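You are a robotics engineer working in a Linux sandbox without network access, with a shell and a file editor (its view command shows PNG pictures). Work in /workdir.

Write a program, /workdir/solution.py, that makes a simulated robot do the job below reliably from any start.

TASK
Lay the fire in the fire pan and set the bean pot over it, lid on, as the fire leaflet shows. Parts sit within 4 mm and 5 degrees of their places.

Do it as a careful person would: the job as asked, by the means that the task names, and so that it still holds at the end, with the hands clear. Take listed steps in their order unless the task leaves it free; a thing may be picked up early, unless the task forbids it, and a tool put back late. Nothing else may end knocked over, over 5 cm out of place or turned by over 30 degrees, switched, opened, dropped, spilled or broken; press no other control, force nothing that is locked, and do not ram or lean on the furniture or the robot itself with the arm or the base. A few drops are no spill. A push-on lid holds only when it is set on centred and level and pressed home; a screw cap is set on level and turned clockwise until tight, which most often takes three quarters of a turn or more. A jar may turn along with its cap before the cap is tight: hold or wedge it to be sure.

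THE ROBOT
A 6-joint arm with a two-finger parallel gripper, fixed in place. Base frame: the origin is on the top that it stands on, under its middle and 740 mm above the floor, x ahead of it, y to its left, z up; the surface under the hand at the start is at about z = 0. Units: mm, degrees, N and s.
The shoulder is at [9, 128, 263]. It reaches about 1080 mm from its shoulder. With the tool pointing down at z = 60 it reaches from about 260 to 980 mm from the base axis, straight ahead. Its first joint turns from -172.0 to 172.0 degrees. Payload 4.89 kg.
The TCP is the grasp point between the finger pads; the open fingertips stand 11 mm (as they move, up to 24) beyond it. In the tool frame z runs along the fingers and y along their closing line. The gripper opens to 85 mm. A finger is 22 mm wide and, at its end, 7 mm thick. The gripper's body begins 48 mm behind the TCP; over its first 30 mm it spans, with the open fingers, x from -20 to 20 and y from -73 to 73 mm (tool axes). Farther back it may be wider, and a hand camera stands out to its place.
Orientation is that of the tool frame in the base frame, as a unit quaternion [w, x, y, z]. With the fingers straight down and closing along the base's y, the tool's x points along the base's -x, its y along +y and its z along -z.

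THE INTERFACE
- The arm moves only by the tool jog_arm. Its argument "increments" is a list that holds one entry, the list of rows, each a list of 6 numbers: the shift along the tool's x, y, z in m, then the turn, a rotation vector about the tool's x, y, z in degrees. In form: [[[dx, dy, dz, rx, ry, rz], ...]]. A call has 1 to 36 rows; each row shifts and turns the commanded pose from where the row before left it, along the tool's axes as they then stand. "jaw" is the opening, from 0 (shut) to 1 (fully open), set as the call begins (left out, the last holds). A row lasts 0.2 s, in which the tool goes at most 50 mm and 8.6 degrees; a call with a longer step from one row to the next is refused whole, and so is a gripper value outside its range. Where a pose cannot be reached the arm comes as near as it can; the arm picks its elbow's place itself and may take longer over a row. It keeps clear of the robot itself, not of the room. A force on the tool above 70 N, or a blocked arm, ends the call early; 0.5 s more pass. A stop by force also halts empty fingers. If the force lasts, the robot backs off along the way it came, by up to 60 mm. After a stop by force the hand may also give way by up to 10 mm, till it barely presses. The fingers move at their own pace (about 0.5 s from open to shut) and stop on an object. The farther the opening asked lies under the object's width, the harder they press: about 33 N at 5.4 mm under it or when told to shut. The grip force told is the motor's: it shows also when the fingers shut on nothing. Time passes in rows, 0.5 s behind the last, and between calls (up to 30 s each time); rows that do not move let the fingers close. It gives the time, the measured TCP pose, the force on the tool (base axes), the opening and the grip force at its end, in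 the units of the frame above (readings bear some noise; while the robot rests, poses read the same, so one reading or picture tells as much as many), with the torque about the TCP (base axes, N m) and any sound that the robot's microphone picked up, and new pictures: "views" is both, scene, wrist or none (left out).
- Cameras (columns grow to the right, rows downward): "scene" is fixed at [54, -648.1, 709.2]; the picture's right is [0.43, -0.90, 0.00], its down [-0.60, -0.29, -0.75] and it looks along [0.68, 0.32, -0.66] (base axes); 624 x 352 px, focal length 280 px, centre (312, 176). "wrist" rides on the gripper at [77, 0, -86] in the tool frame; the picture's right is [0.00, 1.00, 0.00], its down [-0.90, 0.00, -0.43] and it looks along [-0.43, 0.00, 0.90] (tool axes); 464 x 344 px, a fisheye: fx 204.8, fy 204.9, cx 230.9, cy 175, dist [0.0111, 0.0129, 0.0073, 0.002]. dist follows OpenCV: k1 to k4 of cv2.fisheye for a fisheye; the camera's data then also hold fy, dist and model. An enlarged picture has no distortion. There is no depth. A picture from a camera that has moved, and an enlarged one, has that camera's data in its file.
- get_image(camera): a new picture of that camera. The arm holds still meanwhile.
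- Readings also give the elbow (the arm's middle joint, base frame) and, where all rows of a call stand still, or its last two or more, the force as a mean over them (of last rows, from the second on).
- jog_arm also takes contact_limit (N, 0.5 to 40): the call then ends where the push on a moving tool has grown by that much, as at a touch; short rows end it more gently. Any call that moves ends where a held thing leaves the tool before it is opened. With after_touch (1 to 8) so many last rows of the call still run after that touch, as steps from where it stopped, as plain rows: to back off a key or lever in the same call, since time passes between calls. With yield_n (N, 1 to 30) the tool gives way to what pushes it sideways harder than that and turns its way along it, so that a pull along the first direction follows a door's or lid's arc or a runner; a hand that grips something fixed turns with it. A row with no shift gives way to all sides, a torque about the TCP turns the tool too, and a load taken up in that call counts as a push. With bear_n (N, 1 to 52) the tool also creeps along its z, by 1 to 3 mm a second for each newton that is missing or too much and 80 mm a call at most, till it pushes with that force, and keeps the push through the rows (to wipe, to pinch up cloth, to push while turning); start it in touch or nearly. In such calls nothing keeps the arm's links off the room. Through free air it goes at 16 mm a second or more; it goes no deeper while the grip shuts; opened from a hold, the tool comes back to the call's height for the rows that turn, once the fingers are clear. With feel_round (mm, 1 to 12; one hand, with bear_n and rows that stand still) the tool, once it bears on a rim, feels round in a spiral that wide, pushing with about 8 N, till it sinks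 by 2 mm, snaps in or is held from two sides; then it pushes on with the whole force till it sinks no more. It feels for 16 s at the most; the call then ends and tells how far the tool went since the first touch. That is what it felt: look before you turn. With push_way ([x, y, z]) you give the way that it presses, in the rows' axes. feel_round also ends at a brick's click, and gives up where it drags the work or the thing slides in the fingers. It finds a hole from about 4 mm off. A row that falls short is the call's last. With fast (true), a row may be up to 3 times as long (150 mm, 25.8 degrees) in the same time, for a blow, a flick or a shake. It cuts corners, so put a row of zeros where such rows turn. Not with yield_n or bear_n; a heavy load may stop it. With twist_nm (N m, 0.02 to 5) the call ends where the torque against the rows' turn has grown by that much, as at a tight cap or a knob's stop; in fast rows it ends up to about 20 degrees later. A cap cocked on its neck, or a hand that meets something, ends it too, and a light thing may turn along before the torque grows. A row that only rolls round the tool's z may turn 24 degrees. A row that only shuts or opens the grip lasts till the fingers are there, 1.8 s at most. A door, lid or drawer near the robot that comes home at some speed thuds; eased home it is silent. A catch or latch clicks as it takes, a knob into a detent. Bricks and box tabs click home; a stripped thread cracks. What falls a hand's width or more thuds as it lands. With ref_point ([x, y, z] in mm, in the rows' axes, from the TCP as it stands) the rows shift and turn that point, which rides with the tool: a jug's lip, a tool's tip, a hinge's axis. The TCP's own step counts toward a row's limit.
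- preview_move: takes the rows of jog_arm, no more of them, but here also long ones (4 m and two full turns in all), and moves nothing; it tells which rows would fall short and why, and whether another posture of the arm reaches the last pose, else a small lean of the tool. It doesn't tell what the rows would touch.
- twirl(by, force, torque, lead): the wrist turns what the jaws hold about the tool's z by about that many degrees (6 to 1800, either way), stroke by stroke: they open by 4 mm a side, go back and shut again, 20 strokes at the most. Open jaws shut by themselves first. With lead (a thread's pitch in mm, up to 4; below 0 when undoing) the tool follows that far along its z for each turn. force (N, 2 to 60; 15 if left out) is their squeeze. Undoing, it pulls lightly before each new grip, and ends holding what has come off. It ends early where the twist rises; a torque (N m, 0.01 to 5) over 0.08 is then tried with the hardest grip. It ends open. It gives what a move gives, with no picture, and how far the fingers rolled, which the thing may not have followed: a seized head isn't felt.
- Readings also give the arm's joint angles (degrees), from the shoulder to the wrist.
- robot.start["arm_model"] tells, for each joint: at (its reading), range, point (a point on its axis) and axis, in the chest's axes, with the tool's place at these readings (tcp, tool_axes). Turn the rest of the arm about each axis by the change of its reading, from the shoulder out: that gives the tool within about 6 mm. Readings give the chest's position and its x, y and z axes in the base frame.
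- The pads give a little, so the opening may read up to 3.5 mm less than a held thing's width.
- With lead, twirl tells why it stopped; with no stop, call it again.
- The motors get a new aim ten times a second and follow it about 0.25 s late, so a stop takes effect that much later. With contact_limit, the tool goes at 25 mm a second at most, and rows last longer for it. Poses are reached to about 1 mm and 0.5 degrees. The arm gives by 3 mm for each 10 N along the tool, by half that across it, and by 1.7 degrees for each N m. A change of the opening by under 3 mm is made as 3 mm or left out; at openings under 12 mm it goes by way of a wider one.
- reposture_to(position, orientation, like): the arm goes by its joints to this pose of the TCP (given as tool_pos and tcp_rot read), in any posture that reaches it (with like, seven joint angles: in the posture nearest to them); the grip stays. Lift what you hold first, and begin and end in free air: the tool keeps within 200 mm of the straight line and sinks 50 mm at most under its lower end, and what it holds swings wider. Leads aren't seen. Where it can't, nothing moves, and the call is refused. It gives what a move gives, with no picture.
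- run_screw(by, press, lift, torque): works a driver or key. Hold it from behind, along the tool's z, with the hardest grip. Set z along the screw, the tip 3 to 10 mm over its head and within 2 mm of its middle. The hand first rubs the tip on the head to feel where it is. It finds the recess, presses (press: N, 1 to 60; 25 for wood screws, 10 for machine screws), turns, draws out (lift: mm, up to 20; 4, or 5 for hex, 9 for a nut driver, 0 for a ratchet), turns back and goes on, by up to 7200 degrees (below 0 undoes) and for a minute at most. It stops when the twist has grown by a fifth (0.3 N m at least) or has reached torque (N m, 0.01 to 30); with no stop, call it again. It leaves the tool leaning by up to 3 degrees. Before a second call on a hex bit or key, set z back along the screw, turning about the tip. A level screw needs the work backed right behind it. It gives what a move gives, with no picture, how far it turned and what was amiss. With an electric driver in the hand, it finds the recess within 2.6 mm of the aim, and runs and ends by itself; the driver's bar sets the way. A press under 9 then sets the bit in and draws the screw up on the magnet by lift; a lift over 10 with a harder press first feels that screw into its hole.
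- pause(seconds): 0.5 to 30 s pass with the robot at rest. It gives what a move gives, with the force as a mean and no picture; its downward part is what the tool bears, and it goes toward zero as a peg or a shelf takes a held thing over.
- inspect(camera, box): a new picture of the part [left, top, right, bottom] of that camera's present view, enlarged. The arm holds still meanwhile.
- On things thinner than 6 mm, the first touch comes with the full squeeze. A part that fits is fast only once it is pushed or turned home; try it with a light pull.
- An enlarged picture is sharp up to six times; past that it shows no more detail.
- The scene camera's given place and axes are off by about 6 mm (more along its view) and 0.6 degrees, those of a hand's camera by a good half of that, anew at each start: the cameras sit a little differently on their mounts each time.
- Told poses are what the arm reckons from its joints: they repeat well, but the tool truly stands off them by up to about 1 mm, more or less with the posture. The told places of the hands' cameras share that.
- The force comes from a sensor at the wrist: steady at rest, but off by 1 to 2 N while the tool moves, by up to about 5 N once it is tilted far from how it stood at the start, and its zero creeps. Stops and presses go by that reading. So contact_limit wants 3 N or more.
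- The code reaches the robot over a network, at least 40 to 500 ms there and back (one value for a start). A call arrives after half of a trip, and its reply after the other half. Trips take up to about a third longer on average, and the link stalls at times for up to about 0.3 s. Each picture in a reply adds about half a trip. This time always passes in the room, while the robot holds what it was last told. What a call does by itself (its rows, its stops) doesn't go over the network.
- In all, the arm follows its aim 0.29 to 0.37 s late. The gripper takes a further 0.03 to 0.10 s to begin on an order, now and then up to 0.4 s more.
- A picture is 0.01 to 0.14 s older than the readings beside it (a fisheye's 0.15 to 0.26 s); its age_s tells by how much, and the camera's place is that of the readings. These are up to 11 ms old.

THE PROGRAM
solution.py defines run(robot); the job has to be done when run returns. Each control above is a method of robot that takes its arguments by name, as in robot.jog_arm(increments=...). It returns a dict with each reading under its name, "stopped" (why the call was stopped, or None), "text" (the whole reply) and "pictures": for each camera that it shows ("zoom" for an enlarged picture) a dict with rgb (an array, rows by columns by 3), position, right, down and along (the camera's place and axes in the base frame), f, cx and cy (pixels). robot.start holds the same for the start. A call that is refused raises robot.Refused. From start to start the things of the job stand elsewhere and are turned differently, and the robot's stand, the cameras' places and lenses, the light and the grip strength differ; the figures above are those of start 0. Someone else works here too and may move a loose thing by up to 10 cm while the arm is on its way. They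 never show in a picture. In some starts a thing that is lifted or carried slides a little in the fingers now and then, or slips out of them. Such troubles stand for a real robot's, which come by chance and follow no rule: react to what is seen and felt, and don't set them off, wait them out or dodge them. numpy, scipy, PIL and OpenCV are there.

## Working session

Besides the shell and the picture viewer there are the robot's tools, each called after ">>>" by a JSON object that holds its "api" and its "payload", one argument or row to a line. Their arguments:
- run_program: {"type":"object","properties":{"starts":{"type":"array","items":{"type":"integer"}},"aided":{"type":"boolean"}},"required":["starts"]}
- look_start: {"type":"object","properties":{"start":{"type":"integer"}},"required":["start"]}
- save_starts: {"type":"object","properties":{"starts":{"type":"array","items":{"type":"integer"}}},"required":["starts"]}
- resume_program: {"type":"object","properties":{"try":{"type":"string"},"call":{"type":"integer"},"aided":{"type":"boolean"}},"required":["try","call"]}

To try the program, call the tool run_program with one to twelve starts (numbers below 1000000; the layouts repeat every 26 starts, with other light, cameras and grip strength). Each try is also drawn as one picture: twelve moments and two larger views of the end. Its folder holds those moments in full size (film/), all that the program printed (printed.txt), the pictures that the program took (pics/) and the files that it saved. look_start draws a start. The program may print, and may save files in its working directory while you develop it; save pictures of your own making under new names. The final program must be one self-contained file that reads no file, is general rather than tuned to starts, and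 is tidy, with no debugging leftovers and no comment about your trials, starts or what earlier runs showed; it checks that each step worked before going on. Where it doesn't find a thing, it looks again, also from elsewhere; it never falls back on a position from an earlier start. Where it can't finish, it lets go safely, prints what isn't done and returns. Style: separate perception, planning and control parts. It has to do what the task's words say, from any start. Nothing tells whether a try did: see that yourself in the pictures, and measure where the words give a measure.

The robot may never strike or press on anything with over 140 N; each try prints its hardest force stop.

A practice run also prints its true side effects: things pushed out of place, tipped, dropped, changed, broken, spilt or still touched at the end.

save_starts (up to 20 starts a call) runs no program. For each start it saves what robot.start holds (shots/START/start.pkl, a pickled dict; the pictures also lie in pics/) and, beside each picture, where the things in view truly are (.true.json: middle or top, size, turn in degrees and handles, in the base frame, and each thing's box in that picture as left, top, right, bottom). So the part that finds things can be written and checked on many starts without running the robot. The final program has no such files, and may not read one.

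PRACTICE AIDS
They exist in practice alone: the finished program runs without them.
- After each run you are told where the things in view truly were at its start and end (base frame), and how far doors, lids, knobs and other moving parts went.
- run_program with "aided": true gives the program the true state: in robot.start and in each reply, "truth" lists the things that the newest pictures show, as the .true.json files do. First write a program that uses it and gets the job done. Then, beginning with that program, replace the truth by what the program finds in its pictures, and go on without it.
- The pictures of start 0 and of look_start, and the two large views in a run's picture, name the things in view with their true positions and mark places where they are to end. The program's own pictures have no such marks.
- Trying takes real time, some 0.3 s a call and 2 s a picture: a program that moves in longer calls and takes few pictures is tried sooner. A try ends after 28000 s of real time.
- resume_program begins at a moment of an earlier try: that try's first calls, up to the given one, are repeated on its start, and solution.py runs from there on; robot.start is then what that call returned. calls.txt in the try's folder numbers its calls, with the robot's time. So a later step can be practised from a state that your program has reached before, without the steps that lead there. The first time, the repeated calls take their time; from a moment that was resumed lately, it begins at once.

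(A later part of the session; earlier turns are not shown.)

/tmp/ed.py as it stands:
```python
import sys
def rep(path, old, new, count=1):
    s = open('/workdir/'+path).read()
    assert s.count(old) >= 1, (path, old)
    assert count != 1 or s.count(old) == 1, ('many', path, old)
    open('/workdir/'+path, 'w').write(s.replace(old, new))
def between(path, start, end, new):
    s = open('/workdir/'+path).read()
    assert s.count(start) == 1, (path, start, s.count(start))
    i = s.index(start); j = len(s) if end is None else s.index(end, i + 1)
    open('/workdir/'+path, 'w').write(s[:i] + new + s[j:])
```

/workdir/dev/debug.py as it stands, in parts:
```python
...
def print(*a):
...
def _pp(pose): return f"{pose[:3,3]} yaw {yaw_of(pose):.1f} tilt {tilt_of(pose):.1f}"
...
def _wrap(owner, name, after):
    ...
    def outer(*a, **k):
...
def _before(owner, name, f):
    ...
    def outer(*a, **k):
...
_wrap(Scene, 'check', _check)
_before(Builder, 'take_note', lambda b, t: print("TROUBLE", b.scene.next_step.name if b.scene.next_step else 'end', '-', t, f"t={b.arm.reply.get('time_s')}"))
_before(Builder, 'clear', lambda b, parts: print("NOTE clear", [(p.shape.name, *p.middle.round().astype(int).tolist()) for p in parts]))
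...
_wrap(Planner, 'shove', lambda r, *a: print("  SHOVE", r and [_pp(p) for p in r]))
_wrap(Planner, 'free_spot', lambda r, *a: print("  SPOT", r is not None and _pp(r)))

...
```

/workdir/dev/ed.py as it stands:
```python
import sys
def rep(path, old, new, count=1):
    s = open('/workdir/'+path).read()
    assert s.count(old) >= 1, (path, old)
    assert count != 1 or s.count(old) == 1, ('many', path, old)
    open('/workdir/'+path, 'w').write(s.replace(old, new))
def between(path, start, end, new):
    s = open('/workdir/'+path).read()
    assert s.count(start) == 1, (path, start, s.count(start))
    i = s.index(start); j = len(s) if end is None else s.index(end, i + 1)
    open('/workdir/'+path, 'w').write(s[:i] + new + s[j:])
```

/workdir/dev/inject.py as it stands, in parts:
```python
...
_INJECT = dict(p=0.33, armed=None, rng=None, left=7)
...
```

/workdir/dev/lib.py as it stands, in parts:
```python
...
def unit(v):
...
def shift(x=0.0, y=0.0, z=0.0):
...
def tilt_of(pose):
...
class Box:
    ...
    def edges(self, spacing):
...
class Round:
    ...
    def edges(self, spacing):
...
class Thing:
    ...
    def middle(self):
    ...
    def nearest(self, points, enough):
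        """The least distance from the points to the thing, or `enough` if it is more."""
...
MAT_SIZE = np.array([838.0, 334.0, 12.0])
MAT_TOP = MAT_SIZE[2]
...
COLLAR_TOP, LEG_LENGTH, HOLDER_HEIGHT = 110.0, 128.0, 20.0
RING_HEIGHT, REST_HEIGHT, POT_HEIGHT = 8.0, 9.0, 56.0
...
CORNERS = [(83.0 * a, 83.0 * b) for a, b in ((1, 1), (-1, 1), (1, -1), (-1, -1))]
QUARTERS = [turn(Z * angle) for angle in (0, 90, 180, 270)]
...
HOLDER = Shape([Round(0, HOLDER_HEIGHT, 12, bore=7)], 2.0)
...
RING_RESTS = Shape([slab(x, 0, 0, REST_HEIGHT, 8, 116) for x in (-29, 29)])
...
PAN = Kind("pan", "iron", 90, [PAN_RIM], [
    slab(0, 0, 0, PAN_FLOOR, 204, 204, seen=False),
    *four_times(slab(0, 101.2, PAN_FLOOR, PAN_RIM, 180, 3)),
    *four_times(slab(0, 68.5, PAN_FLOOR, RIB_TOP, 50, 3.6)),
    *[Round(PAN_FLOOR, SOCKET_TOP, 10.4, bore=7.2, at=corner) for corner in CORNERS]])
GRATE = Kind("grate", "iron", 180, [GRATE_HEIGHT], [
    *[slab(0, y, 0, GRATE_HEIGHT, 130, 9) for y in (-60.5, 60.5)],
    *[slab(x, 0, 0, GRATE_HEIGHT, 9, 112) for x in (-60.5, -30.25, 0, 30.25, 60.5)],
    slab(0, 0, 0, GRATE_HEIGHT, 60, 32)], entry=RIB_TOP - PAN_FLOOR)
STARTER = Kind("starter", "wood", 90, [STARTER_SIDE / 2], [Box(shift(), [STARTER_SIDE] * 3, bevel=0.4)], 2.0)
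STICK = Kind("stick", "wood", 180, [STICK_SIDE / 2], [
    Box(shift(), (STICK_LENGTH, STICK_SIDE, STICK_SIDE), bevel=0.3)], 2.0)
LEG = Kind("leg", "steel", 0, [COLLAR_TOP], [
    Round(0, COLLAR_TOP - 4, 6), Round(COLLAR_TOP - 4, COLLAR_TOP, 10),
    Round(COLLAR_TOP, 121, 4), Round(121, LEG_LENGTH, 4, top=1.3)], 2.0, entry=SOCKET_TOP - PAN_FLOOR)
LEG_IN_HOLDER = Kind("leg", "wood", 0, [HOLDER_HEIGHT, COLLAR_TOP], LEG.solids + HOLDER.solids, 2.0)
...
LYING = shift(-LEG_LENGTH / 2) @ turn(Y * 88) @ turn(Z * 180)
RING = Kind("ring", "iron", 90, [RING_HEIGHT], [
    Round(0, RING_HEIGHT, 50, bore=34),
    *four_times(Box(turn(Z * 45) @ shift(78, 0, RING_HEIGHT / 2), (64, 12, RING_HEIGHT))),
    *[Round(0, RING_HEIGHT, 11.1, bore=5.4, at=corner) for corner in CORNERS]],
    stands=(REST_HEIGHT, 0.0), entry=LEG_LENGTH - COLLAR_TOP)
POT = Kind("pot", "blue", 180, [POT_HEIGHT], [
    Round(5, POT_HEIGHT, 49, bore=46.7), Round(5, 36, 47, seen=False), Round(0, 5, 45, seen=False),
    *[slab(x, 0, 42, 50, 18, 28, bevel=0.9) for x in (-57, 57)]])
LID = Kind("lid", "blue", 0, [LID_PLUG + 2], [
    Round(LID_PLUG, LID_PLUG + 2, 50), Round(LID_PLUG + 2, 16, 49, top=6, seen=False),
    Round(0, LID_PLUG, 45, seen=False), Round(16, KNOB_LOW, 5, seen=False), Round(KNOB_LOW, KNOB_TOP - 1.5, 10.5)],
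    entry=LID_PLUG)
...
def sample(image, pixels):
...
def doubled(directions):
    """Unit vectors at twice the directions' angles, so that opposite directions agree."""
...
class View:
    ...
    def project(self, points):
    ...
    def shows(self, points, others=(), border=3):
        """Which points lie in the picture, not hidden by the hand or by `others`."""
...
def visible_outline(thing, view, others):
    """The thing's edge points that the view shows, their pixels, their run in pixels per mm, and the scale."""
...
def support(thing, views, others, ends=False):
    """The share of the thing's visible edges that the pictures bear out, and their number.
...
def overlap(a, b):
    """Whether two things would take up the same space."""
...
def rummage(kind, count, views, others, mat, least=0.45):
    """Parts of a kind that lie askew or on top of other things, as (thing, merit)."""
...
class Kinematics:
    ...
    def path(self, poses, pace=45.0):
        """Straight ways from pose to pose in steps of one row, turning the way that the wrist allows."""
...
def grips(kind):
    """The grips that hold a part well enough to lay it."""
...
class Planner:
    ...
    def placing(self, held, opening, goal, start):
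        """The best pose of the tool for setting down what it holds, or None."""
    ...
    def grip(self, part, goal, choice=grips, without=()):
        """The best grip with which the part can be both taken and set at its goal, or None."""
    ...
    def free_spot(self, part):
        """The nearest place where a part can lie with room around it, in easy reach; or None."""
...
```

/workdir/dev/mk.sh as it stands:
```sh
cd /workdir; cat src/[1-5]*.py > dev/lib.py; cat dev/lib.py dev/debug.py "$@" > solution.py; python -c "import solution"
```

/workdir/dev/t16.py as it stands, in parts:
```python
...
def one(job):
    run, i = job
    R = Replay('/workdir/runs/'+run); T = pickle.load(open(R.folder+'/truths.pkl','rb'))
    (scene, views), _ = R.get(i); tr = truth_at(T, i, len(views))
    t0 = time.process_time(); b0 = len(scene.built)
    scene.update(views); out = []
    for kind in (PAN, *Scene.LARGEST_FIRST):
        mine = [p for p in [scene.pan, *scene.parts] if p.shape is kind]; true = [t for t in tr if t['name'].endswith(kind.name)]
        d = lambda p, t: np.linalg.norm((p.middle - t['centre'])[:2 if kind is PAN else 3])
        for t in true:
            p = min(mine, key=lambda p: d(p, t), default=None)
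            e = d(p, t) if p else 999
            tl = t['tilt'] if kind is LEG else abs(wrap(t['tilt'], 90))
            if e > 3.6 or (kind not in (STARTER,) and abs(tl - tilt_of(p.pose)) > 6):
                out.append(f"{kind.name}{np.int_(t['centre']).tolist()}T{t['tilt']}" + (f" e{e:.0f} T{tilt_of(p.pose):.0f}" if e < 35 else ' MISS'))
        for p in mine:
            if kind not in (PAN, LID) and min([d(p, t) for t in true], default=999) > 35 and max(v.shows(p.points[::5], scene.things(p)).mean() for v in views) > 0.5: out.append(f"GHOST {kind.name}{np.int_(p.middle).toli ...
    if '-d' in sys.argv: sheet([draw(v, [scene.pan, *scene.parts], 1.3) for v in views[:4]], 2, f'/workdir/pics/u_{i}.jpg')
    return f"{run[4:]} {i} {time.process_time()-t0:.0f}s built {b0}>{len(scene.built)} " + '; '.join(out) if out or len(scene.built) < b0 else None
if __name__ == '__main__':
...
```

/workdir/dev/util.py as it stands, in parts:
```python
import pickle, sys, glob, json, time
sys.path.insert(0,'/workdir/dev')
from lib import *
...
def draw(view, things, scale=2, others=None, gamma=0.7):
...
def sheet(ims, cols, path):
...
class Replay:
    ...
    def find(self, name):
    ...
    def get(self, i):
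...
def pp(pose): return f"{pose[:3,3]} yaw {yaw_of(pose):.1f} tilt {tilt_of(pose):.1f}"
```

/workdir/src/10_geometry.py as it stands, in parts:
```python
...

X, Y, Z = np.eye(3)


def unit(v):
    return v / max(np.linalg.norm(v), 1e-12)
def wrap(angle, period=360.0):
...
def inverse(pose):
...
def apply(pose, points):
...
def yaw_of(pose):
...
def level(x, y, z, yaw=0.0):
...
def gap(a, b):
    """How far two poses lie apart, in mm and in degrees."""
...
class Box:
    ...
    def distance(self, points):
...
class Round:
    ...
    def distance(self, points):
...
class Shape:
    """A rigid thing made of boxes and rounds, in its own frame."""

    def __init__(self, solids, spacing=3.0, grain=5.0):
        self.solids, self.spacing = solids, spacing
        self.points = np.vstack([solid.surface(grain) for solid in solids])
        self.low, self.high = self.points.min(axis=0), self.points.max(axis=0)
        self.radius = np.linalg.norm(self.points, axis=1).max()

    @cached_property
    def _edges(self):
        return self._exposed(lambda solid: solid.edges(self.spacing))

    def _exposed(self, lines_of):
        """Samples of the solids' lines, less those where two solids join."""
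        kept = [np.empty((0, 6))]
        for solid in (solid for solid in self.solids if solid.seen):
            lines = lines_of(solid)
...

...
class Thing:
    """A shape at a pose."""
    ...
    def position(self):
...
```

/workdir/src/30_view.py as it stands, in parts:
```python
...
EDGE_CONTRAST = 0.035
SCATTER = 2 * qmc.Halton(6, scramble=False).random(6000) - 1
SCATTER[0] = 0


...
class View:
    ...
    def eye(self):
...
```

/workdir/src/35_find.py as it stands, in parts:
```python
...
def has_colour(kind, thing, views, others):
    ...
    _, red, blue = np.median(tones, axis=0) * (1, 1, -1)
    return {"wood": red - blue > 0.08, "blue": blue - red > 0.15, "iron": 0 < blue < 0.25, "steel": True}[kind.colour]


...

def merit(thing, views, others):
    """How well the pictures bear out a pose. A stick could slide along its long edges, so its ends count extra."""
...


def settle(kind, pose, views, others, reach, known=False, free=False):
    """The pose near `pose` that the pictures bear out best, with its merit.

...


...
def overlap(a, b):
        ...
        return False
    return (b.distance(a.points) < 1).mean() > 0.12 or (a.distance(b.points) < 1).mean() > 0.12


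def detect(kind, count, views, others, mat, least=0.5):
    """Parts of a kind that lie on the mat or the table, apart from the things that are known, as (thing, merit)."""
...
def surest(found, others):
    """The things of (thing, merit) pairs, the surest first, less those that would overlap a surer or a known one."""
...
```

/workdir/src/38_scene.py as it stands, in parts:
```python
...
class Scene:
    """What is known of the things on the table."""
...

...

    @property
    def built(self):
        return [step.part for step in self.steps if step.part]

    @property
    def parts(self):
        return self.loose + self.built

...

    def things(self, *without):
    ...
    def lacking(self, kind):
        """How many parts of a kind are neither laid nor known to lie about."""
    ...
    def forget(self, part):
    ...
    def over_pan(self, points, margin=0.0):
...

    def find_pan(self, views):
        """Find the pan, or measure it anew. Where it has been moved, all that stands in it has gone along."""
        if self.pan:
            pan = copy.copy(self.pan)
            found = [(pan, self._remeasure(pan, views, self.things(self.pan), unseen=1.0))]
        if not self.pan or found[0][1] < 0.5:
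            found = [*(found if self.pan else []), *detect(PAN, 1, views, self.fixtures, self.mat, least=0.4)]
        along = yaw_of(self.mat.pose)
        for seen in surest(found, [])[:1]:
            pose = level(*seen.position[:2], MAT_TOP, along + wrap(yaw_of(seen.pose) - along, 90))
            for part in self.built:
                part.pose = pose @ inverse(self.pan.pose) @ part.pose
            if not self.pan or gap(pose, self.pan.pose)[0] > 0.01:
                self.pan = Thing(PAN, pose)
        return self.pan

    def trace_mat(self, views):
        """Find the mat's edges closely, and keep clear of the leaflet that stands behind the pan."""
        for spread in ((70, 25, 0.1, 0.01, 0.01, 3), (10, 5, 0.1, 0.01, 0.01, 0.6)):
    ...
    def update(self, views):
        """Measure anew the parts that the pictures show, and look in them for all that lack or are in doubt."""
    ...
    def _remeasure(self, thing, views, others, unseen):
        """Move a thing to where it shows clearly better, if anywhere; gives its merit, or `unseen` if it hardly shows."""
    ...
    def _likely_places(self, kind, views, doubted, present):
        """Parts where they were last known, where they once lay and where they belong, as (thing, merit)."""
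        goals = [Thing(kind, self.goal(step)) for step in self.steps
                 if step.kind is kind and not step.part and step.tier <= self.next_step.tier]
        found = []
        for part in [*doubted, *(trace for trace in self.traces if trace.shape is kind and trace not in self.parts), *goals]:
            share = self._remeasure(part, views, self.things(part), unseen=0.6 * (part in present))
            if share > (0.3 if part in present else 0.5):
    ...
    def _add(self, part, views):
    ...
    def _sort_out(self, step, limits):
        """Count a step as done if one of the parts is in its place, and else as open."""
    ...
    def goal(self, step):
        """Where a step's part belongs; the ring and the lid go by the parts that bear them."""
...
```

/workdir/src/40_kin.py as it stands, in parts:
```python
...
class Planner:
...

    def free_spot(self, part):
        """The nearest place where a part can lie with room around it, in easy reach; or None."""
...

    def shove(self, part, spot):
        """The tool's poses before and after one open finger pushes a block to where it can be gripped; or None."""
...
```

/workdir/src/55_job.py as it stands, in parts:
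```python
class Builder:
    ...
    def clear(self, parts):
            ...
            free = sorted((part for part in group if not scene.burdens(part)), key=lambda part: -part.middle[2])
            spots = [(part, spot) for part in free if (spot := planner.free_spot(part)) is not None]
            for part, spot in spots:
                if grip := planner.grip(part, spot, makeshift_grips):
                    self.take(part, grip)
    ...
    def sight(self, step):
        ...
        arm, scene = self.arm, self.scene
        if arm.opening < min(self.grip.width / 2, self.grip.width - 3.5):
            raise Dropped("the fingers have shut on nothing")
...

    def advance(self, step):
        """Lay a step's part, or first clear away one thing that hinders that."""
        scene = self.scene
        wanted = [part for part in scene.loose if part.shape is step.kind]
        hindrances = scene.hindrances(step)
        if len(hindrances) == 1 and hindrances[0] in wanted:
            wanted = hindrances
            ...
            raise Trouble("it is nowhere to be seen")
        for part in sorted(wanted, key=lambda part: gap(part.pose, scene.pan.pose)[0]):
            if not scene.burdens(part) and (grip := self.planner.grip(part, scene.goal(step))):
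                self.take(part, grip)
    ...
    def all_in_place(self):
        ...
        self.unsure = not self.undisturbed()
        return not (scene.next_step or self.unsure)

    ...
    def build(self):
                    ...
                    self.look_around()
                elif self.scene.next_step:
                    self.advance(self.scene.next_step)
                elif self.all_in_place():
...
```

```bash
cd /workdir && cat > /tmp/e7.py <<'E'
import sys; sys.path.insert(0,'/workdir/dev')
from ed import *
rep('src/30_view.py', '''SCATTER = 2 * qmc.Halton(6, scramble=False).random(6000) - 1
SCATTER[0] = 0
''', '')
rep('src/10_geometry.py', '''X, Y, Z = np.eye(3)
''', '''X, Y, Z = np.eye(3)
SCATTER = 2 * qmc.Halton(6, scramble=False).random(6000) - 1      # evenly spread samples from -1 to 1
SCATTER[0] = 0
''')
rep('src/10_geometry.py', '''    @cached_property
    def _edges(self):''', '''    @cached_property
    def core(self):
        """Points well inside the shape."""
        points = (self.low + self.high) / 2 + SCATTER[:, :3] * (self.high - self.low) / 2
        return points[self.distance(points) < -1.5][:300]

    @cached_property
    def _edges(self):''')
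rep('src/35_find.py', '''    return (b.distance(a.points) < 1).mean() > 0.12 or (a.distance(b.points) < 1).mean() > 0.12
''', '''    return any((other.distance(apply(one.pose, one.shape.core)) < 0).mean() > 0.1 for one, other in ((a, b), (b, a)))
''')
between('src/38_scene.py', '    def find_pan(self, views):', '    def trace_mat', '''    def find_pan(self, views):
        """Find the pan, or measure it anew. Where it has been moved, all that stands in it has gone along."""
        found = []
        if self.pan:
            pan = copy.copy(self.pan)
            found.append((pan, self._remeasure(pan, views, self.things(self.pan), unseen=1.0)))
        if not any(share > 0.5 for _, share in found):
            found += detect(PAN, 1, views, self.fixtures, self.mat, least=0.35)
        if found:
            seen, along = surest(found, [])[0], yaw_of(self.mat.pose)
            pose = level(*seen.position[:2], MAT_TOP, along + wrap(yaw_of(seen.pose) - along, 90))
            for part in self.built:
                part.pose = pose @ inverse(self.pan.pose) @ part.pose
            if not self.pan or gap(pose, self.pan.pose)[0] > 0.01:
                self.pan = Thing(PAN, pose)
        return self.pan

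''')
rep('src/38_scene.py', '''        goals = [Thing(kind, self.goal(step)) for step in self.steps
                 if step.kind is kind and not step.part and step.tier <= self.next_step.tier]
        found = []
        for part in [*doubted, *(trace for trace in self.traces if trace.shape is kind and trace not in self.parts), *goals]:
''', '''        traces = [trace for trace in self.traces if trace.shape is kind and trace not in self.parts]
        goals = [Thing(kind, self.goal(step)) for step in self.open_steps if step.kind is kind]
        found = []
        for part in [*doubted, *traces, *goals]:
''')
rep('src/38_scene.py', '''    @property
    def next_step(self):
        return next((step for step in self.steps if not step.part), None)
''', '''    @property
    def open_steps(self):
        """The steps that may be done next."""
        undone = [step for step in self.steps if not step.part]
        return [step for step in undone if step.tier == undone[0].tier]
''')
rep('src/55_job.py', "if arm.opening < min(self.grip.width / 2, self.grip.width - 3.5):", "if arm.opening < self.grip.width / 3:")
rep('src/55_job.py', '''    def advance(self, step):
        """Lay a step's part, or first clear away one thing that hinders that."""
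        scene = self.scene
        wanted = [part for part in scene.loose if part.shape is step.kind]
        hindrances = scene.hindrances(step)
''', '''    def advance(self, steps):
        """Do one of the open steps, or first clear away one thing that hinders them."""
        scene = self.scene
        wanted = [part for part in scene.loose if part.shape is steps[0].kind]
        hindrances = scene.hindrances(steps[0])
''')
rep('src/55_job.py', '''        for part in sorted(wanted, key=lambda part: gap(part.pose, scene.pan.pose)[0]):
            if not''', '''        wanted = sorted(wanted, key=lambda part: gap(part.pose, scene.pan.pose)[0])
        for step, part in itertools.product(steps, wanted):
            if not''')
rep('src/55_job.py', "return not (scene.next_step or self.unsure)", "return not (scene.open_steps or self.unsure)")
rep('src/55_job.py', '''                elif self.scene.next_step:
                    self.advance(self.scene.next_step)''', '''                elif self.scene.open_steps:
                    self.advance(self.scene.open_steps)''')
rep('dev/debug.py', "b.scene.next_step.name if b.scene.next_step else 'end'", "b.scene.open_steps[0].name if b.scene.open_steps else 'end'")
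E
python /tmp/e7.py && sh dev/mk.sh dev/inject.py && cd dev && (time timeout 500 python t16.py 026_start16:168:232:244:333 026_start0:128:231:295:374:379:427 026_start3:188:203:228:240:286:298 2>&1)
```

```text
start16 168 21s built 5>5 ring[280, 123, 25]T0 e4 T0
start0 231 68s built 11>11 leg[512, 196, 80]T0 MISS
start0 374 87s built 10>11 leg[512, 196, 80]T0 MISS
start0 379 77s built 10>10 leg[512, 196, 80]T0 MISS
start0 427 94s built 10>4 stick[587, 73, 36]T0 e5 T0; leg[508, 198, 80]T0 MISS; leg[385, 198, 38]T86 e4 T84
start3 188 77s built 11>11 leg[457, 162, 76]T0 MISS
start3 203 76s built 11>11 leg[457, 162, 76]T0 MISS; GHOST leg[778, 255, 17]
start3 228 107s built 12>9 stick[500, 113, 50]T96 e0 T28; leg[457, 162, 76]T0 MISS; leg[583, 31, 24]T88 e4 T90; GHOST leg[778, 255, 17]
start3 240 60s built 9>9 stick[500, 113, 50]T96 e0 T28; leg[457, 162, 76]T0 MISS; leg[583, 31, 24]T88 e4 T90; GHOST leg[778, 255, 17]
start3 286 43s built 7>7 leg[469, 231, 18]T96 MISS; leg[583, 31, 24]T88 e4 T90
16 updates, 12 with remarks
real	7m24.400s
user	14m30.465s
sys	0m3.696s
```

```bash
cd /workdir/dev && cat > t17.py <<'E'
from util import *
import cProfile, pstats
R = Replay('/workdir/runs/026_start0')
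(scene, views), _ = R.get(231)
print(pp(scene.pan.pose), [(p.shape.name, p.middle.round()) for p in scene.loose], [s.name for s in scene.open_steps])
ims=[]
for s in scene.open_steps:
    t = Thing(LEG, scene.goal(s)); o = scene.things()
    print(t.position, [np.round(support(t,[v],o),2) for v in views], scene._remeasure(t, views, o, 0))
t = Thing(LEG, level(512,196,16))
ims += [draw(v, [t], 1.0, scene.things()) for v in views]
R = Replay('/workdir/runs/026_start3')
(scene, views), _ = R.get(188)
t = Thing(LEG, level(457,162,12)); o = scene.things()
print([np.round(support(t,[v],o),2) for v in views])
t0=time.process_time(); print([(f.position.round(1), round(s,2)) for f, s in detect(LEG, 1, views, o, scene.mat, 0.3)], time.process_time()-t0)
ims += [draw(v, [t], 1.0, scene.things()) for v in views]
sheet(ims, 4, '/workdir/pics/a.jpg')
E
python t17.py | cut -c1-900
```

```text
[594.78 112.22  11.95] yaw 0.0 tilt 0.0 [('ring', array([278., 123.,  25.])), ('pot', array([974., 199.,  40.])), ('lid', array([263., -55.,  30.])), ('leg', array([430.,  32.,  76.])), ('leg', array([430., 197.,  76.]))] ['a leg', 'a leg', 'a leg']
[511.76 195.2   15.94] [array([  0.74, 121.  ]), array([  0.72, 121.  ]), array([  0.76, 120.  ]), array([  0.51, 120.  ])] 0.7025733226068792
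[677.8   29.24  15.96] [array([ 0.27, 12.  ]), array([ 0.06, 10.  ]), array([ 0.08, 10.  ]), array([ 0.08, 38.  ])] 0
[511.8   29.2   15.93] [array([-0.11, 53.  ]), array([ -0.03, 120.  ]), array([ 0.05, 93.  ]), array([ 0.08, 80.  ])] 0.0034095523723048234
[array([  0.86, 141.  ]), array([  0.53, 141.  ]), array([  0.5, 141. ]), array([  0.48, 140.  ])]
[(array([457.3, 160.5,  12. ]), np.float64(0.83))] 0.44997599
```

View /workdir/pics/a.jpg

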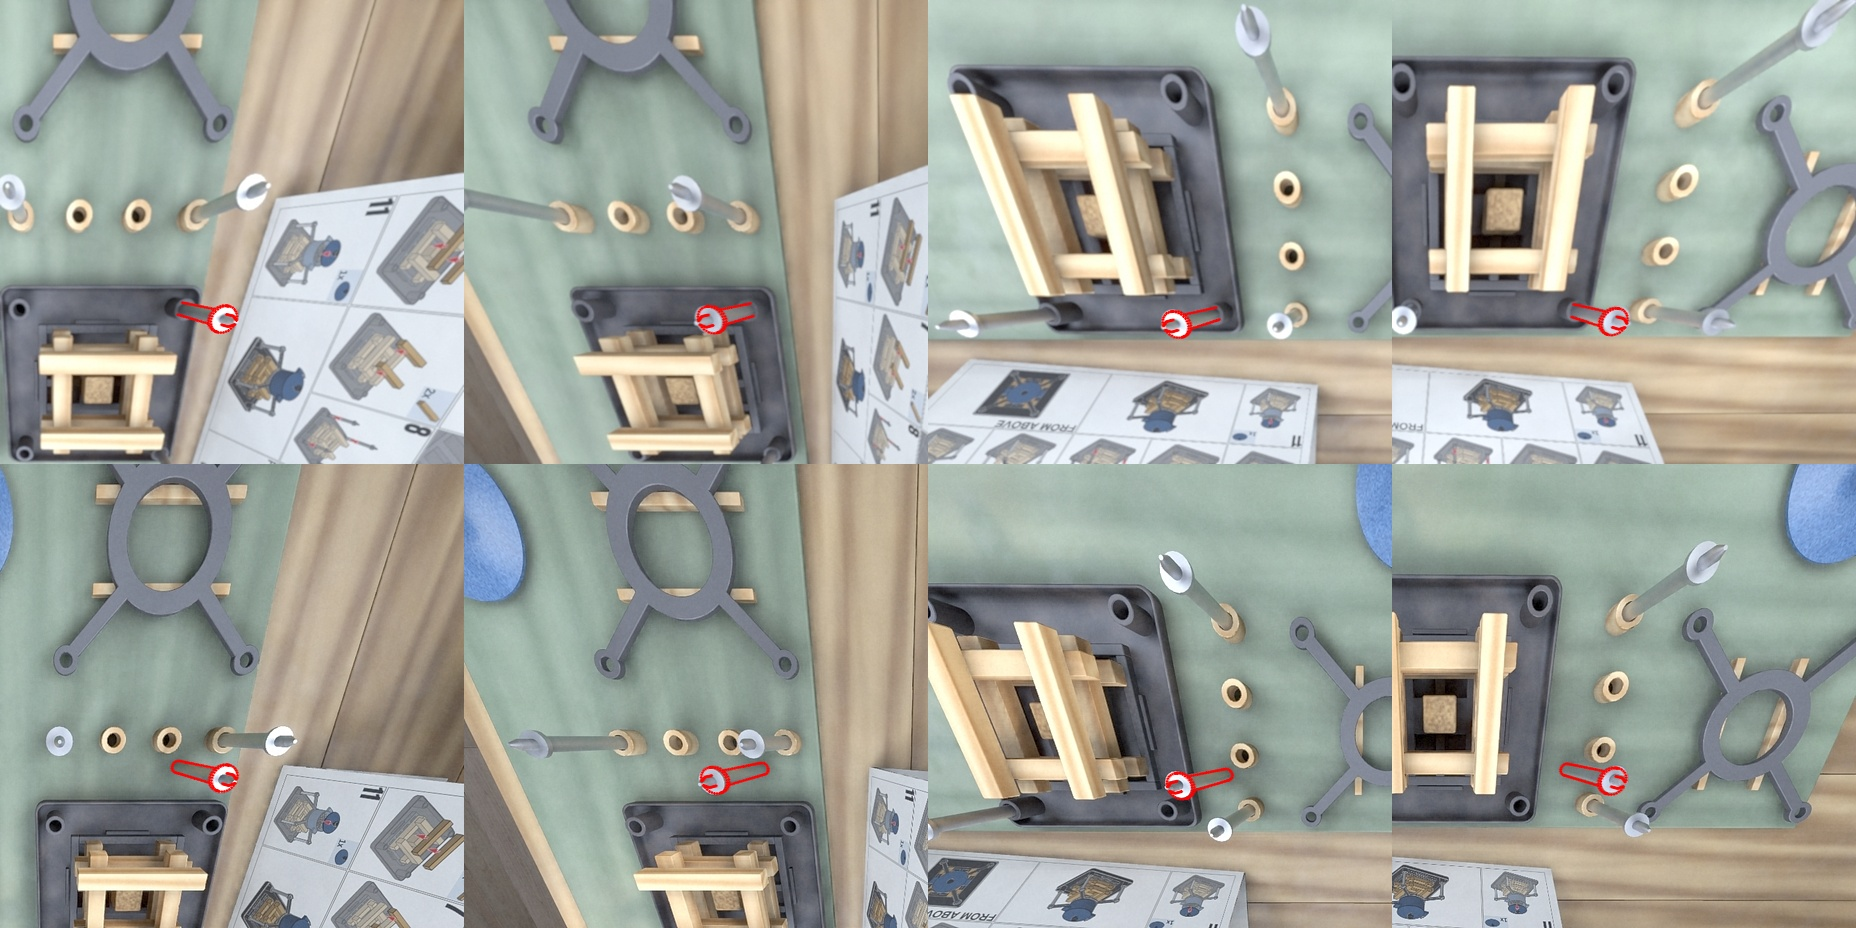

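```bash
cd /workdir && cat > /tmp/e8.py <<'E'
import sys; sys.path.insert(0,'/workdir/dev')
from ed import *
between('src/38_scene.py', '    def update(self, views):', '    def _remeasure', '''    def update(self, views):
        """Measure anew the parts that the pictures show, and look in them for all that lack or are in doubt."""
        self.find_pan(views)
        laid, present = [step for step in self.steps if step.part], self.parts
        goals = [Thing(step.kind, self.goal(step)) for step in self.open_steps]
        for (finder, sure), kind in itertools.product(((detect, 0.75), (rummage, 0.45)), self.LARGEST_FIRST):
            doubted = [part for part in self.parts
                       if part.shape is kind and self._remeasure(part, views, self.things(part), unseen=1.0) < sure]
            if doubted or self.lacking(kind):
                guesses = [guess for guess in self.traces + goals if guess.shape is kind and guess not in self.parts]
                found = self._borne_out(doubted + guesses, views, present)
                for part in doubted:
                    self.forget(part)
                holders = sum(thing.shape is HOLDER for thing in self.fixtures)
                sought = LEG_IN_HOLDER if kind is LEG and finder is detect and holders < len(CORNERS) else kind
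                found += finder(sought, self.lacking(kind), views, self.things(), self.mat)
                for part in surest(found, self.parts)[:self.lacking(kind)]:
                    self._add(part, views)
        for step in self.steps:
            self._sort_out(step, self.STILL_IN_PLACE if step in laid else self.WELL_LAID)

''')
between('src/38_scene.py', '    def _likely_places', '    def _add', '''    def _borne_out(self, guesses, views, present):
        """Those guesses that the pictures bear out, as (thing, merit); less will do for what was `present`."""
        found = []
        for part in guesses:
            share = self._remeasure(part, views, self.things(part), unseen=0.6 * (part in present))
            if share > (0.3 if part in present else 0.5):
                found.append((part, share + 0.06 * (part in present)))
        return found

''')
E
python /tmp/e8.py && sh dev/mk.sh dev/inject.py && cd dev && cat > t17.py <<'E'
from util import *
import cProfile, pstats
cv2.setNumThreads(1)
R = Replay('/workdir/runs/026_start3')
(scene, views), _ = R.get(203)
print([(p.shape.name, p.middle.round()) for p in scene.loose], len(views))
scene.loose = [p for p in scene.loose if p.middle[0] < 700 or p.shape is not LEG]
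o = scene.things()
pr = cProfile.Profile(); pr.enable()
f = rummage(LEG, 1, views, o, scene.mat)
pr.disable(); pstats.Stats(pr).sort_stats('cumtime').print_stats(14)
print([(t.middle.round(1), round(s,2)) for t, s in f])
sheet([draw(v, [t for t,s in f], 1.0, o) for v in views], 4, '/workdir/pics/a.jpg')
E
python t17.py | cut -c1-160 | grep -v '^$'
```

```text
[('ring', array([280., 122.,  25.])), ('pot', array([951., 131.,  40.])), ('lid', array([265., -55.,  30.])), ('leg', array([431.,  32.,  76.])), ('leg', array(
         1660513 function calls (1660133 primitive calls) in 13.153 seconds
   Ordered by: cumulative time
   List reduced from 308 to 14 due to restriction <14>
   ncalls  tottime  percall  cumtime  percall filename:lineno(function)
        1    0.015    0.015   13.153   13.153 /workdir/dev/lib.py:882(rummage)
       16    0.095    0.006    9.827    0.614 /workdir/dev/lib.py:742(propose)
     3840    8.871    0.002    8.871    0.002 {filter2D}
     1314    0.029    0.000    5.975    0.005 {built-in method builtins.sum}
     3840    0.004    0.000    5.946    0.002 /workdir/dev/lib.py:750(<genexpr>)
       34    0.376    0.011    1.867    0.055 /workdir/dev/lib.py:566(search)
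       17    0.000    0.000    1.396    0.082 /workdir/dev/lib.py:871(_along_sight)
       17    0.001    0.000    1.341    0.079 /workdir/dev/lib.py:808(settle)
      378    0.011    0.000    1.282    0.003 /workdir/dev/lib.py:534(visible_outline)
      469    0.037    0.000    0.977    0.002 /workdir/dev/lib.py:474(shows)
     3179    0.392    0.000    0.841    0.000 /workdir/dev/lib.py:464(project)
       17    0.006    0.000    0.692    0.041 /workdir/dev/lib.py:616(fit)
    25956    0.678    0.000    0.682    0.000 /workdir/dev/lib.py:60(apply)
      192    0.000    0.000    0.572    0.003 /workdir/dev/lib.py:625(<genexpr>)
[(array([778.5, 255.5,  17.1]), np.float64(0.47))]
```

```bash
cd /workdir/dev && export OMP_NUM_THREADS=1 OPENBLAS_NUM_THREADS=1 && cat > t17.py <<'E'
from util import *
ims=[]
for run, i in (('026_start3',203),('026_start3',228),('026_start0',374),('026_start16',377)):
    R = Replay('/workdir/runs/'+run)
    (scene, views), _ = R.get(i)
    scene.loose = [p for p in scene.loose if not (p.shape is LEG and tilt_of(p.pose) > 30)]
    o = scene.things()
    f = rummage(LEG, 2, views, o, scene.mat, 0.35)
    for t, s in f:
        vs = []
        for v in views:
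            points, pixels, along, scale = visible_outline(t, v, o)
            if len(pixels):
                e = sample(v.edges(max(1.0, 0.8 * scale.mean())), pixels[None])[0]
                vs.append(np.c_[points[:,2], np.clip(2 * (e * doubled(along)).sum(axis=1), -0.5, 1)])
        vs = np.vstack(vs); top = vs[:,0] > 105.5
        axis = apply(t.pose, np.outer(np.arange(5,120,5), Z))
        tones = np.vstack([sample(v.tone, v.project(axis)[None])[0][v.shows(axis, o)] for v in views])
        print(run, i, t.middle.round(), round(s,2), 'shaft %.2f/%d top %.2f/%d' % (vs[~top,1].mean(), (~top).sum(), vs[top,1].mean(), top.sum()), np.median(tones,axis=0))
    ims += [draw(v, [t for t,s in f], 1.0, o) for v in views[:2]]
sheet(ims, 4, '/workdir/pics/a.jpg')
E
python t17.py | cut -c1-160 | grep -v '^$'
```

```text
026_start3 203 [778. 255.  17.] 0.47 shaft 0.66/171 top 0.34/240 [ 5.22 -0.04 -0.04]
026_start3 203 [606. 207. 117.] 0.37 shaft 0.59/135 top 0.22/235 [5.09 0.1  0.15]
026_start3 228 [504. 111.  45.] 0.52 shaft 0.69/171 top 0.41/185 [5.35 0.11 0.23]
026_start3 228 [583.  29.  27.] 0.49 shaft 0.48/238 top 0.53/238 [ 5.29 -0.06 -0.09]
026_start3 228 [583.  32.  25.] 0.48 shaft 0.46/230 top 0.53/239 [ 5.5  -0.04 -0.05]
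026_start3 228 [494. 113.  50.] 0.41 shaft 0.61/203 top 0.27/246 [5.28 0.16 0.27]
026_start3 228 [488. 119.  44.] 0.6 shaft 0.66/191 top 0.55/165 [5.31 0.15 0.26]
026_start3 228 [584.  28.  42.] 0.41 shaft 0.45/266 top 0.43/223 [ 5.19 -0.05 -0.09]
026_start3 228 [584.  28.  37.] 0.41 shaft 0.41/261 top 0.47/227 [ 5.25 -0.05 -0.08]
026_start0 374 [385. 200.  39.] 0.47 shaft 0.66/131 top 0.49/201 [ 5.59 -0.02 -0.02]
026_start0 374 [767. 257.  15.] 0.4 shaft 0.68/171 top 0.21/246 [ 5.29 -0.04 -0.04]
026_start0 374 [431.  30.  42.] 0.48 shaft 0.52/133 top 0.48/148 [ 5.6  -0.02 -0.02]
026_start16 377 [420. 174.  20.] 0.47 shaft 0.55/253 top 0.42/311 [ 5.56 -0.05 -0.04]
026_start16 377 [420. 173.  21.] 0.47 shaft 0.54/255 top 0.43/312 [ 5.54 -0.05 -0.05]
026_start16 377 [420. 175.  22.] 0.47 shaft 0.55/250 top 0.42/310 [ 5.58 -0.03 -0.04]
026_start16 377 [420. 174.  20.] 0.47 shaft 0.55/253 top 0.42/311 [ 5.56 -0.05 -0.04]
026_start16 377 [421. 173.  28.] 0.39 shaft 0.41/257 top 0.38/304 [ 5.5  -0.04 -0.07]
```

View /workdir/pics/a.jpg

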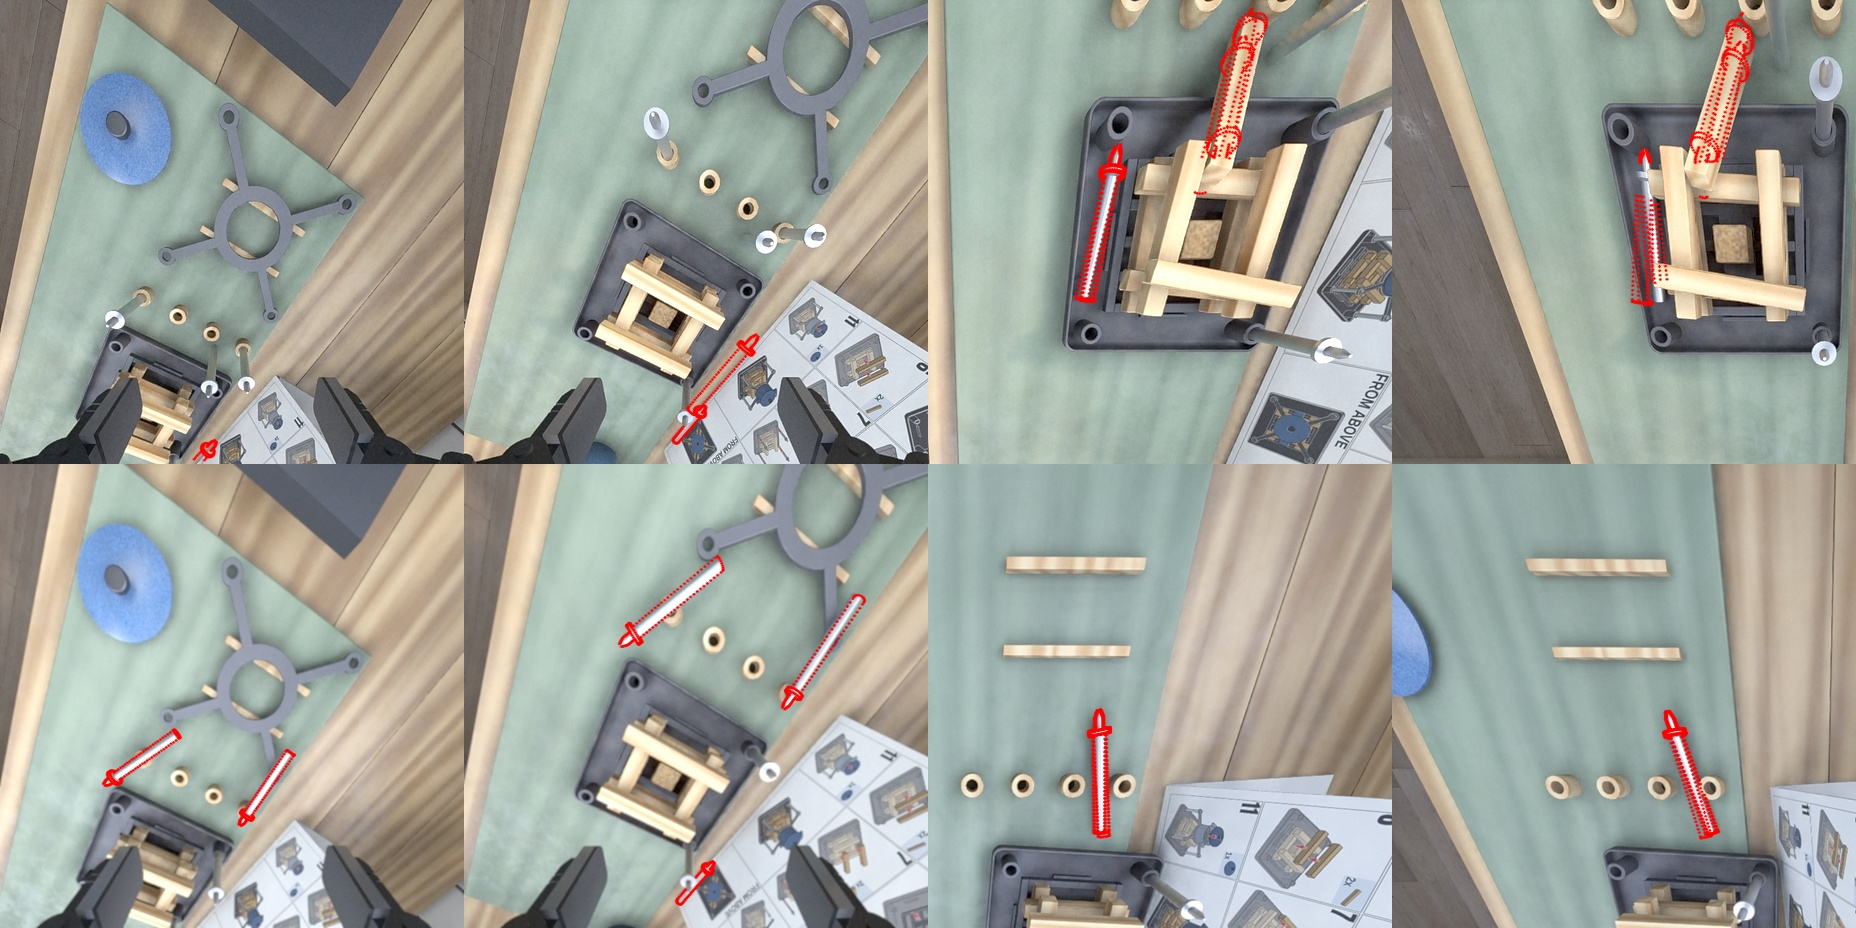

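```bash
cd /workdir && cat > /tmp/e9.py <<'E'
import sys; sys.path.insert(0,'/workdir/dev')
from ed import *
between('src/35_find.py', 'def merit(thing, views, others):', 'def settle', '''def gleam(leg, views, others):
    """The share of a leg's shaft that shines brighter than what lies to either side of it."""
    axis, votes = apply(leg.pose, np.outer(np.arange(5, COLLAR_TOP - 5, 5), Z)), [np.zeros(1)]
    for view in views:
        aside = 7 * unit(np.cross(leg.pose[:3, 2], view.eye - leg.middle))
        pixels = np.array([view.project(axis + side * aside) for side in (-1, 0, 1)])
        left, middle, right = sample(view.tone, pixels)[..., 0]
        votes.append((middle > np.maximum(left, right) + 0.1)[view.shows(axis, others)])
    return np.concatenate(votes).mean()


def merit(thing, views, others):
    """How well the pictures bear out a pose.

    A stick could slide along its long edges, so its ends count extra; a lying leg shows more by its gleam.
    """
    share, count = support(thing, views, others)
    if thing.shape is STICK:
        share = 0.7 * share + 0.3 * support(thing, views, others, ends=True)[0]
    elif thing.shape is LEG and tilt_of(thing.pose) > 60:
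        share = 0.7 * share + 0.3 * gleam(thing, views, others)
    return share * (count >= 20)


''')
rep('src/35_find.py', '''    return {"wood": red - blue > 0.08, "blue": blue - red > 0.15, "iron": 0 < blue < 0.25, "steel": True}[kind.colour]
''', '''    return {"wood": red - blue > 0.08, "steel": red - blue < 0.08,
            "blue": blue - red > 0.15, "iron": 0 < blue < 0.25}[kind.colour]
''')
E
python /tmp/e9.py && sh dev/mk.sh dev/inject.py && cd dev && export OMP_NUM_THREADS=1 OPENBLAS_NUM_THREADS=1 && python t17.py | cut -c1-160 | grep -v '^$'
cat > t18.py <<'E'
"""lying legs: can they be gripped and stood up?"""
from util import *
import collections
rng = np.random.default_rng(0)
for run, i in (('026_start0', 231), ('026_start16', 333)):
    R = Replay('/workdir/runs/'+run)
    (scene, views), _ = R.get(i)
    (planner, *_), _ = R.get(R.find('grip')[0]); planner.scene = scene; planner.mishaps = []
    for s in scene.steps:
        if s.kind is LEG: s.part = Thing(LEG, scene.goal(s))
    scene.loose = [p for p in scene.loose if p.shape is not LEG]
    slanted = [g for g in grips(LEG) if g.width < 15]
    print(run, len(scene.built), 'slanted grips', len(slanted))
    for s in scene.steps:
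        if s.kind is not LEG: continue
        keep, s.part = s.part, None
        t0 = time.process_time()
        ok = [planner.placing(Thing(LEG, inverse(g.pose)), g.opening, scene.goal(s), scene.goal(s) @ g.pose) is not None for g in slanted[::3]]
        res = ''
        for k in range(8):
            while True:
                leg = Thing(LEG, level(rng.uniform(350, 900), rng.uniform(-90, 220), MAT_TOP + 8, rng.uniform(0, 360)) @ LYING)
                if all(o.nearest(leg.points, 1.0) >= 1 for o in scene.things()): break
            scene.loose.append(leg)
            g = planner.grip(leg, scene.goal(s))
            if g: res += 'D'
            else:
                spot = planner.free_spot(leg); g = spot is not None and planner.grip(leg, spot, makeshift_grips)
                if g:
                    leg.pose = spot; res += 'm' if planner.grip(leg, scene.goal(s)) else 'x'
                else: res += '-'
            scene.loose.pop()
        print('  ', scene.goal(s)[:2,3], f'{sum(ok)}/{len(ok)}', res, f'{time.process_time()-t0:.0f}s')
        s.part = keep
E
timeout 500 python t18.py
```

```text
026_start3 203 [778. 255.  17.] 0.53 shaft 0.66/171 top 0.34/240 [ 5.22 -0.04 -0.04]
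026_start3 228 [583.  29.  27.] 0.63 shaft 0.48/238 top 0.53/238 [ 5.29 -0.06 -0.09]
026_start3 228 [584.  28.  42.] 0.46 shaft 0.45/266 top 0.43/223 [ 5.19 -0.05 -0.09]
026_start3 228 [584.  28.  37.] 0.48 shaft 0.41/261 top 0.47/227 [ 5.25 -0.05 -0.08]
026_start0 374 [385. 200.  39.] 0.62 shaft 0.66/131 top 0.49/201 [ 5.59 -0.02 -0.02]
026_start0 374 [431.  33.  42.] 0.49 shaft 0.46/122 top 0.23/161 [ 5.62 -0.   -0.  ]
026_start0 374 [431.  34.  43.] 0.49 shaft 0.45/121 top 0.22/162 [ 5.62 -0.   -0.  ]
026_start0 374 [767. 257.  15.] 0.42 shaft 0.68/171 top 0.21/246 [ 5.29 -0.04 -0.04]
026_start0 374 [431.  33.  42.] 0.49 shaft 0.46/122 top 0.23/161 [ 5.62 -0.01 -0.  ]
026_start0 374 [431.  30.  42.] 0.62 shaft 0.52/133 top 0.48/148 [ 5.6  -0.02 -0.02]
026_start16 377 [420. 174.  20.] 0.63 shaft 0.55/253 top 0.42/311 [ 5.56 -0.05 -0.04]
026_start16 377 [420. 176.  35.] 0.39 shaft 0.36/263 top 0.33/299 [ 5.42 -0.04 -0.04]
026_start16 377 [421. 173.  28.] 0.53 shaft 0.41/257 top 0.38/304 [ 5.5  -0.04 -0.07]
026_start16 377 [442. 180.  24.] 0.46 shaft 0.43/253 top 0.28/316 [ 5.57 -0.03 -0.02]
026_start16 377 [442. 176.  26.] 0.41 shaft 0.43/256 top 0.28/311 [ 5.46 -0.05 -0.05]
026_start0 14 slanted grips 100
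   [677.76 195.24] 34/34 DxDDDDDD 12s
   [511.76 195.2 ] 34/34 DDmDDxxD 13s
   [677.8   29.24] 34/34 xmDDDDDD 15s
   [511.8  29.2] 34/34 xDmDDDDD 13s
026_start16 14 slanted grips 100
   [696.21 234.42] 34/34 DDDDxDDD 12s
   [530.44 243.27] 34/34 xmDDmDxD 15s
   [687.36  68.65] 34/34 DDmDDDDD 14s
   [521.59  77.5 ] 34/34 DDmDmDDD 15s
```

```bash
cd /workdir && cat > /tmp/e10.py <<'E'
import sys; sys.path.insert(0,'/workdir/dev')
from ed import *
between('src/40_kin.py', '    def free_spot(self, part):', '    def shove', '''    def free_spots(self, part):
        """Places where a part can lie with room around it and be taken again, the nearest first."""
        scene, kind, others = self.scene, part.shape, self.scene.things(part)
        for rests in (thing for thing in scene.fixtures if thing.shape is RING_RESTS and kind is RING):
            spot = Thing(RING, rests.pose @ shift(z=REST_HEIGHT))
            if gap(spot.pose, part.pose)[0] > 6 and not any(overlap(spot, other) for other in others):
                yield spot.pose
        resting = shift(z=MAT_TOP + 8) @ LYING if kind is LEG else shift(z=MAT_TOP - kind.low[2])
        spots = [scene.mat.pose @ shift(x, y) @ quarter @ resting for x in range(-380, 381, 20)
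                 for y in range(-140, 141, 20) for quarter in QUARTERS[:4 if kind is LEG else 2]]
        spots = [spot for spot in spots if 330 < np.hypot(*(spot[:2, 3] - self.kinematics.shoulder[:2])) < 850]
        spots.sort(key=lambda spot: np.linalg.norm(spot[:3, 3] - part.position))
        for room, spot in itertools.product((32.0, 20.0, 8.0), spots):
            points = apply(spot, kind.points[::3])
            inside = (abs(apply(inverse(scene.mat.pose), points)[:, :2]) < MAT_SIZE[:2] / 2 - 10).all()
            if (inside and not scene.over_pan(points, 8).any()
                    and all(other.nearest(points, room) >= room for other in others)
                    and self.grip(Thing(kind, spot), spot, without=[part])):
                yield spot

''')
rep('src/55_job.py', "spots = [(part, spot) for part in free if (spot := planner.free_spot(part)) is not None]",
 "spots = [(part, spot) for part in free for spot in itertools.islice(planner.free_spots(part), 3)]")
rep('src/55_job.py', '''            for part, spot in spots:
                if part.shape in''', '''            for part, spot in spots[::3]:
                if part.shape in''')
rep('src/38_scene.py', '''                found += finder(sought, self.lacking(kind), views, self.things(), self.mat)
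''', '''                found += [(part, share)
                          for part, share in finder(sought, self.lacking(kind), views, self.things(), self.mat)
                          if all(space.distance(part.middle[None]) > 25 for space in self.shunned)]
''')
rep('dev/debug.py', '''_wrap(Planner, 'free_spot', lambda r, *a: print("  SPOT", r is not None and _pp(r)))''', '''_before(Builder, 'set_aside', lambda b, r: print("  SPOT", _pp(r)))''')
rep('dev/t18.py', '''                spot = planner.free_spot(leg); g = spot is not None and planner.grip(leg, spot, makeshift_grips)
''', '''                for spot in itertools.islice(planner.free_spots(leg), 3):
                    g = planner.grip(leg, spot, makeshift_grips)
                    if g: break
''')
E
python /tmp/e10.py; cat > dev/only_legs.py <<'E'


# ---- only the upper works, with many drops
_all_steps = leaflet_steps
def leaflet_steps():
    return [s for s in _all_steps() if s.kind in (LEG, RING, POT, LID)]
_INJECT.update(p=0.5, left=5)
_inner_update2 = Scene.update
def _update_all(scene, views):
    if not hasattr(scene, 'extra'):
        steps = scene.steps; scene.steps = _all_steps(); _inner_update2(scene, views)
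        scene.extra = [p for p in scene.loose if p.shape in (GRATE, STARTER, STICK)]
        scene.loose = [p for p in scene.loose if p not in scene.extra]; scene.fixtures += scene.extra; scene.steps = steps
    else: _inner_update2(scene, views)
Scene.update = _update_all
E
sh dev/mk.sh dev/inject.py dev/only_legs.py; cd dev; OMP_NUM_THREADS=1 timeout 500 python t18.py
```

```text
026_start0 14 slanted grips 100
   [677.76 195.24] 34/34 DmDDDDDD 16s
   [511.76 195.2 ] 34/34 DDmDDmmD 19s
   [677.8   29.24] 34/34 mmDDDDDD 19s
   [511.8  29.2] 34/34 mDmDDDDD 18s
026_start16 14 slanted grips 100
   [696.21 234.42] 34/34 DDDDmDDD 15s
   [530.44 243.27] 34/34 mmDDmDmD 20s
   [687.36  68.65] 34/34 DDmDDDDD 16s
   [521.59  77.5 ] 34/34 DDmDmDDD 16s
```

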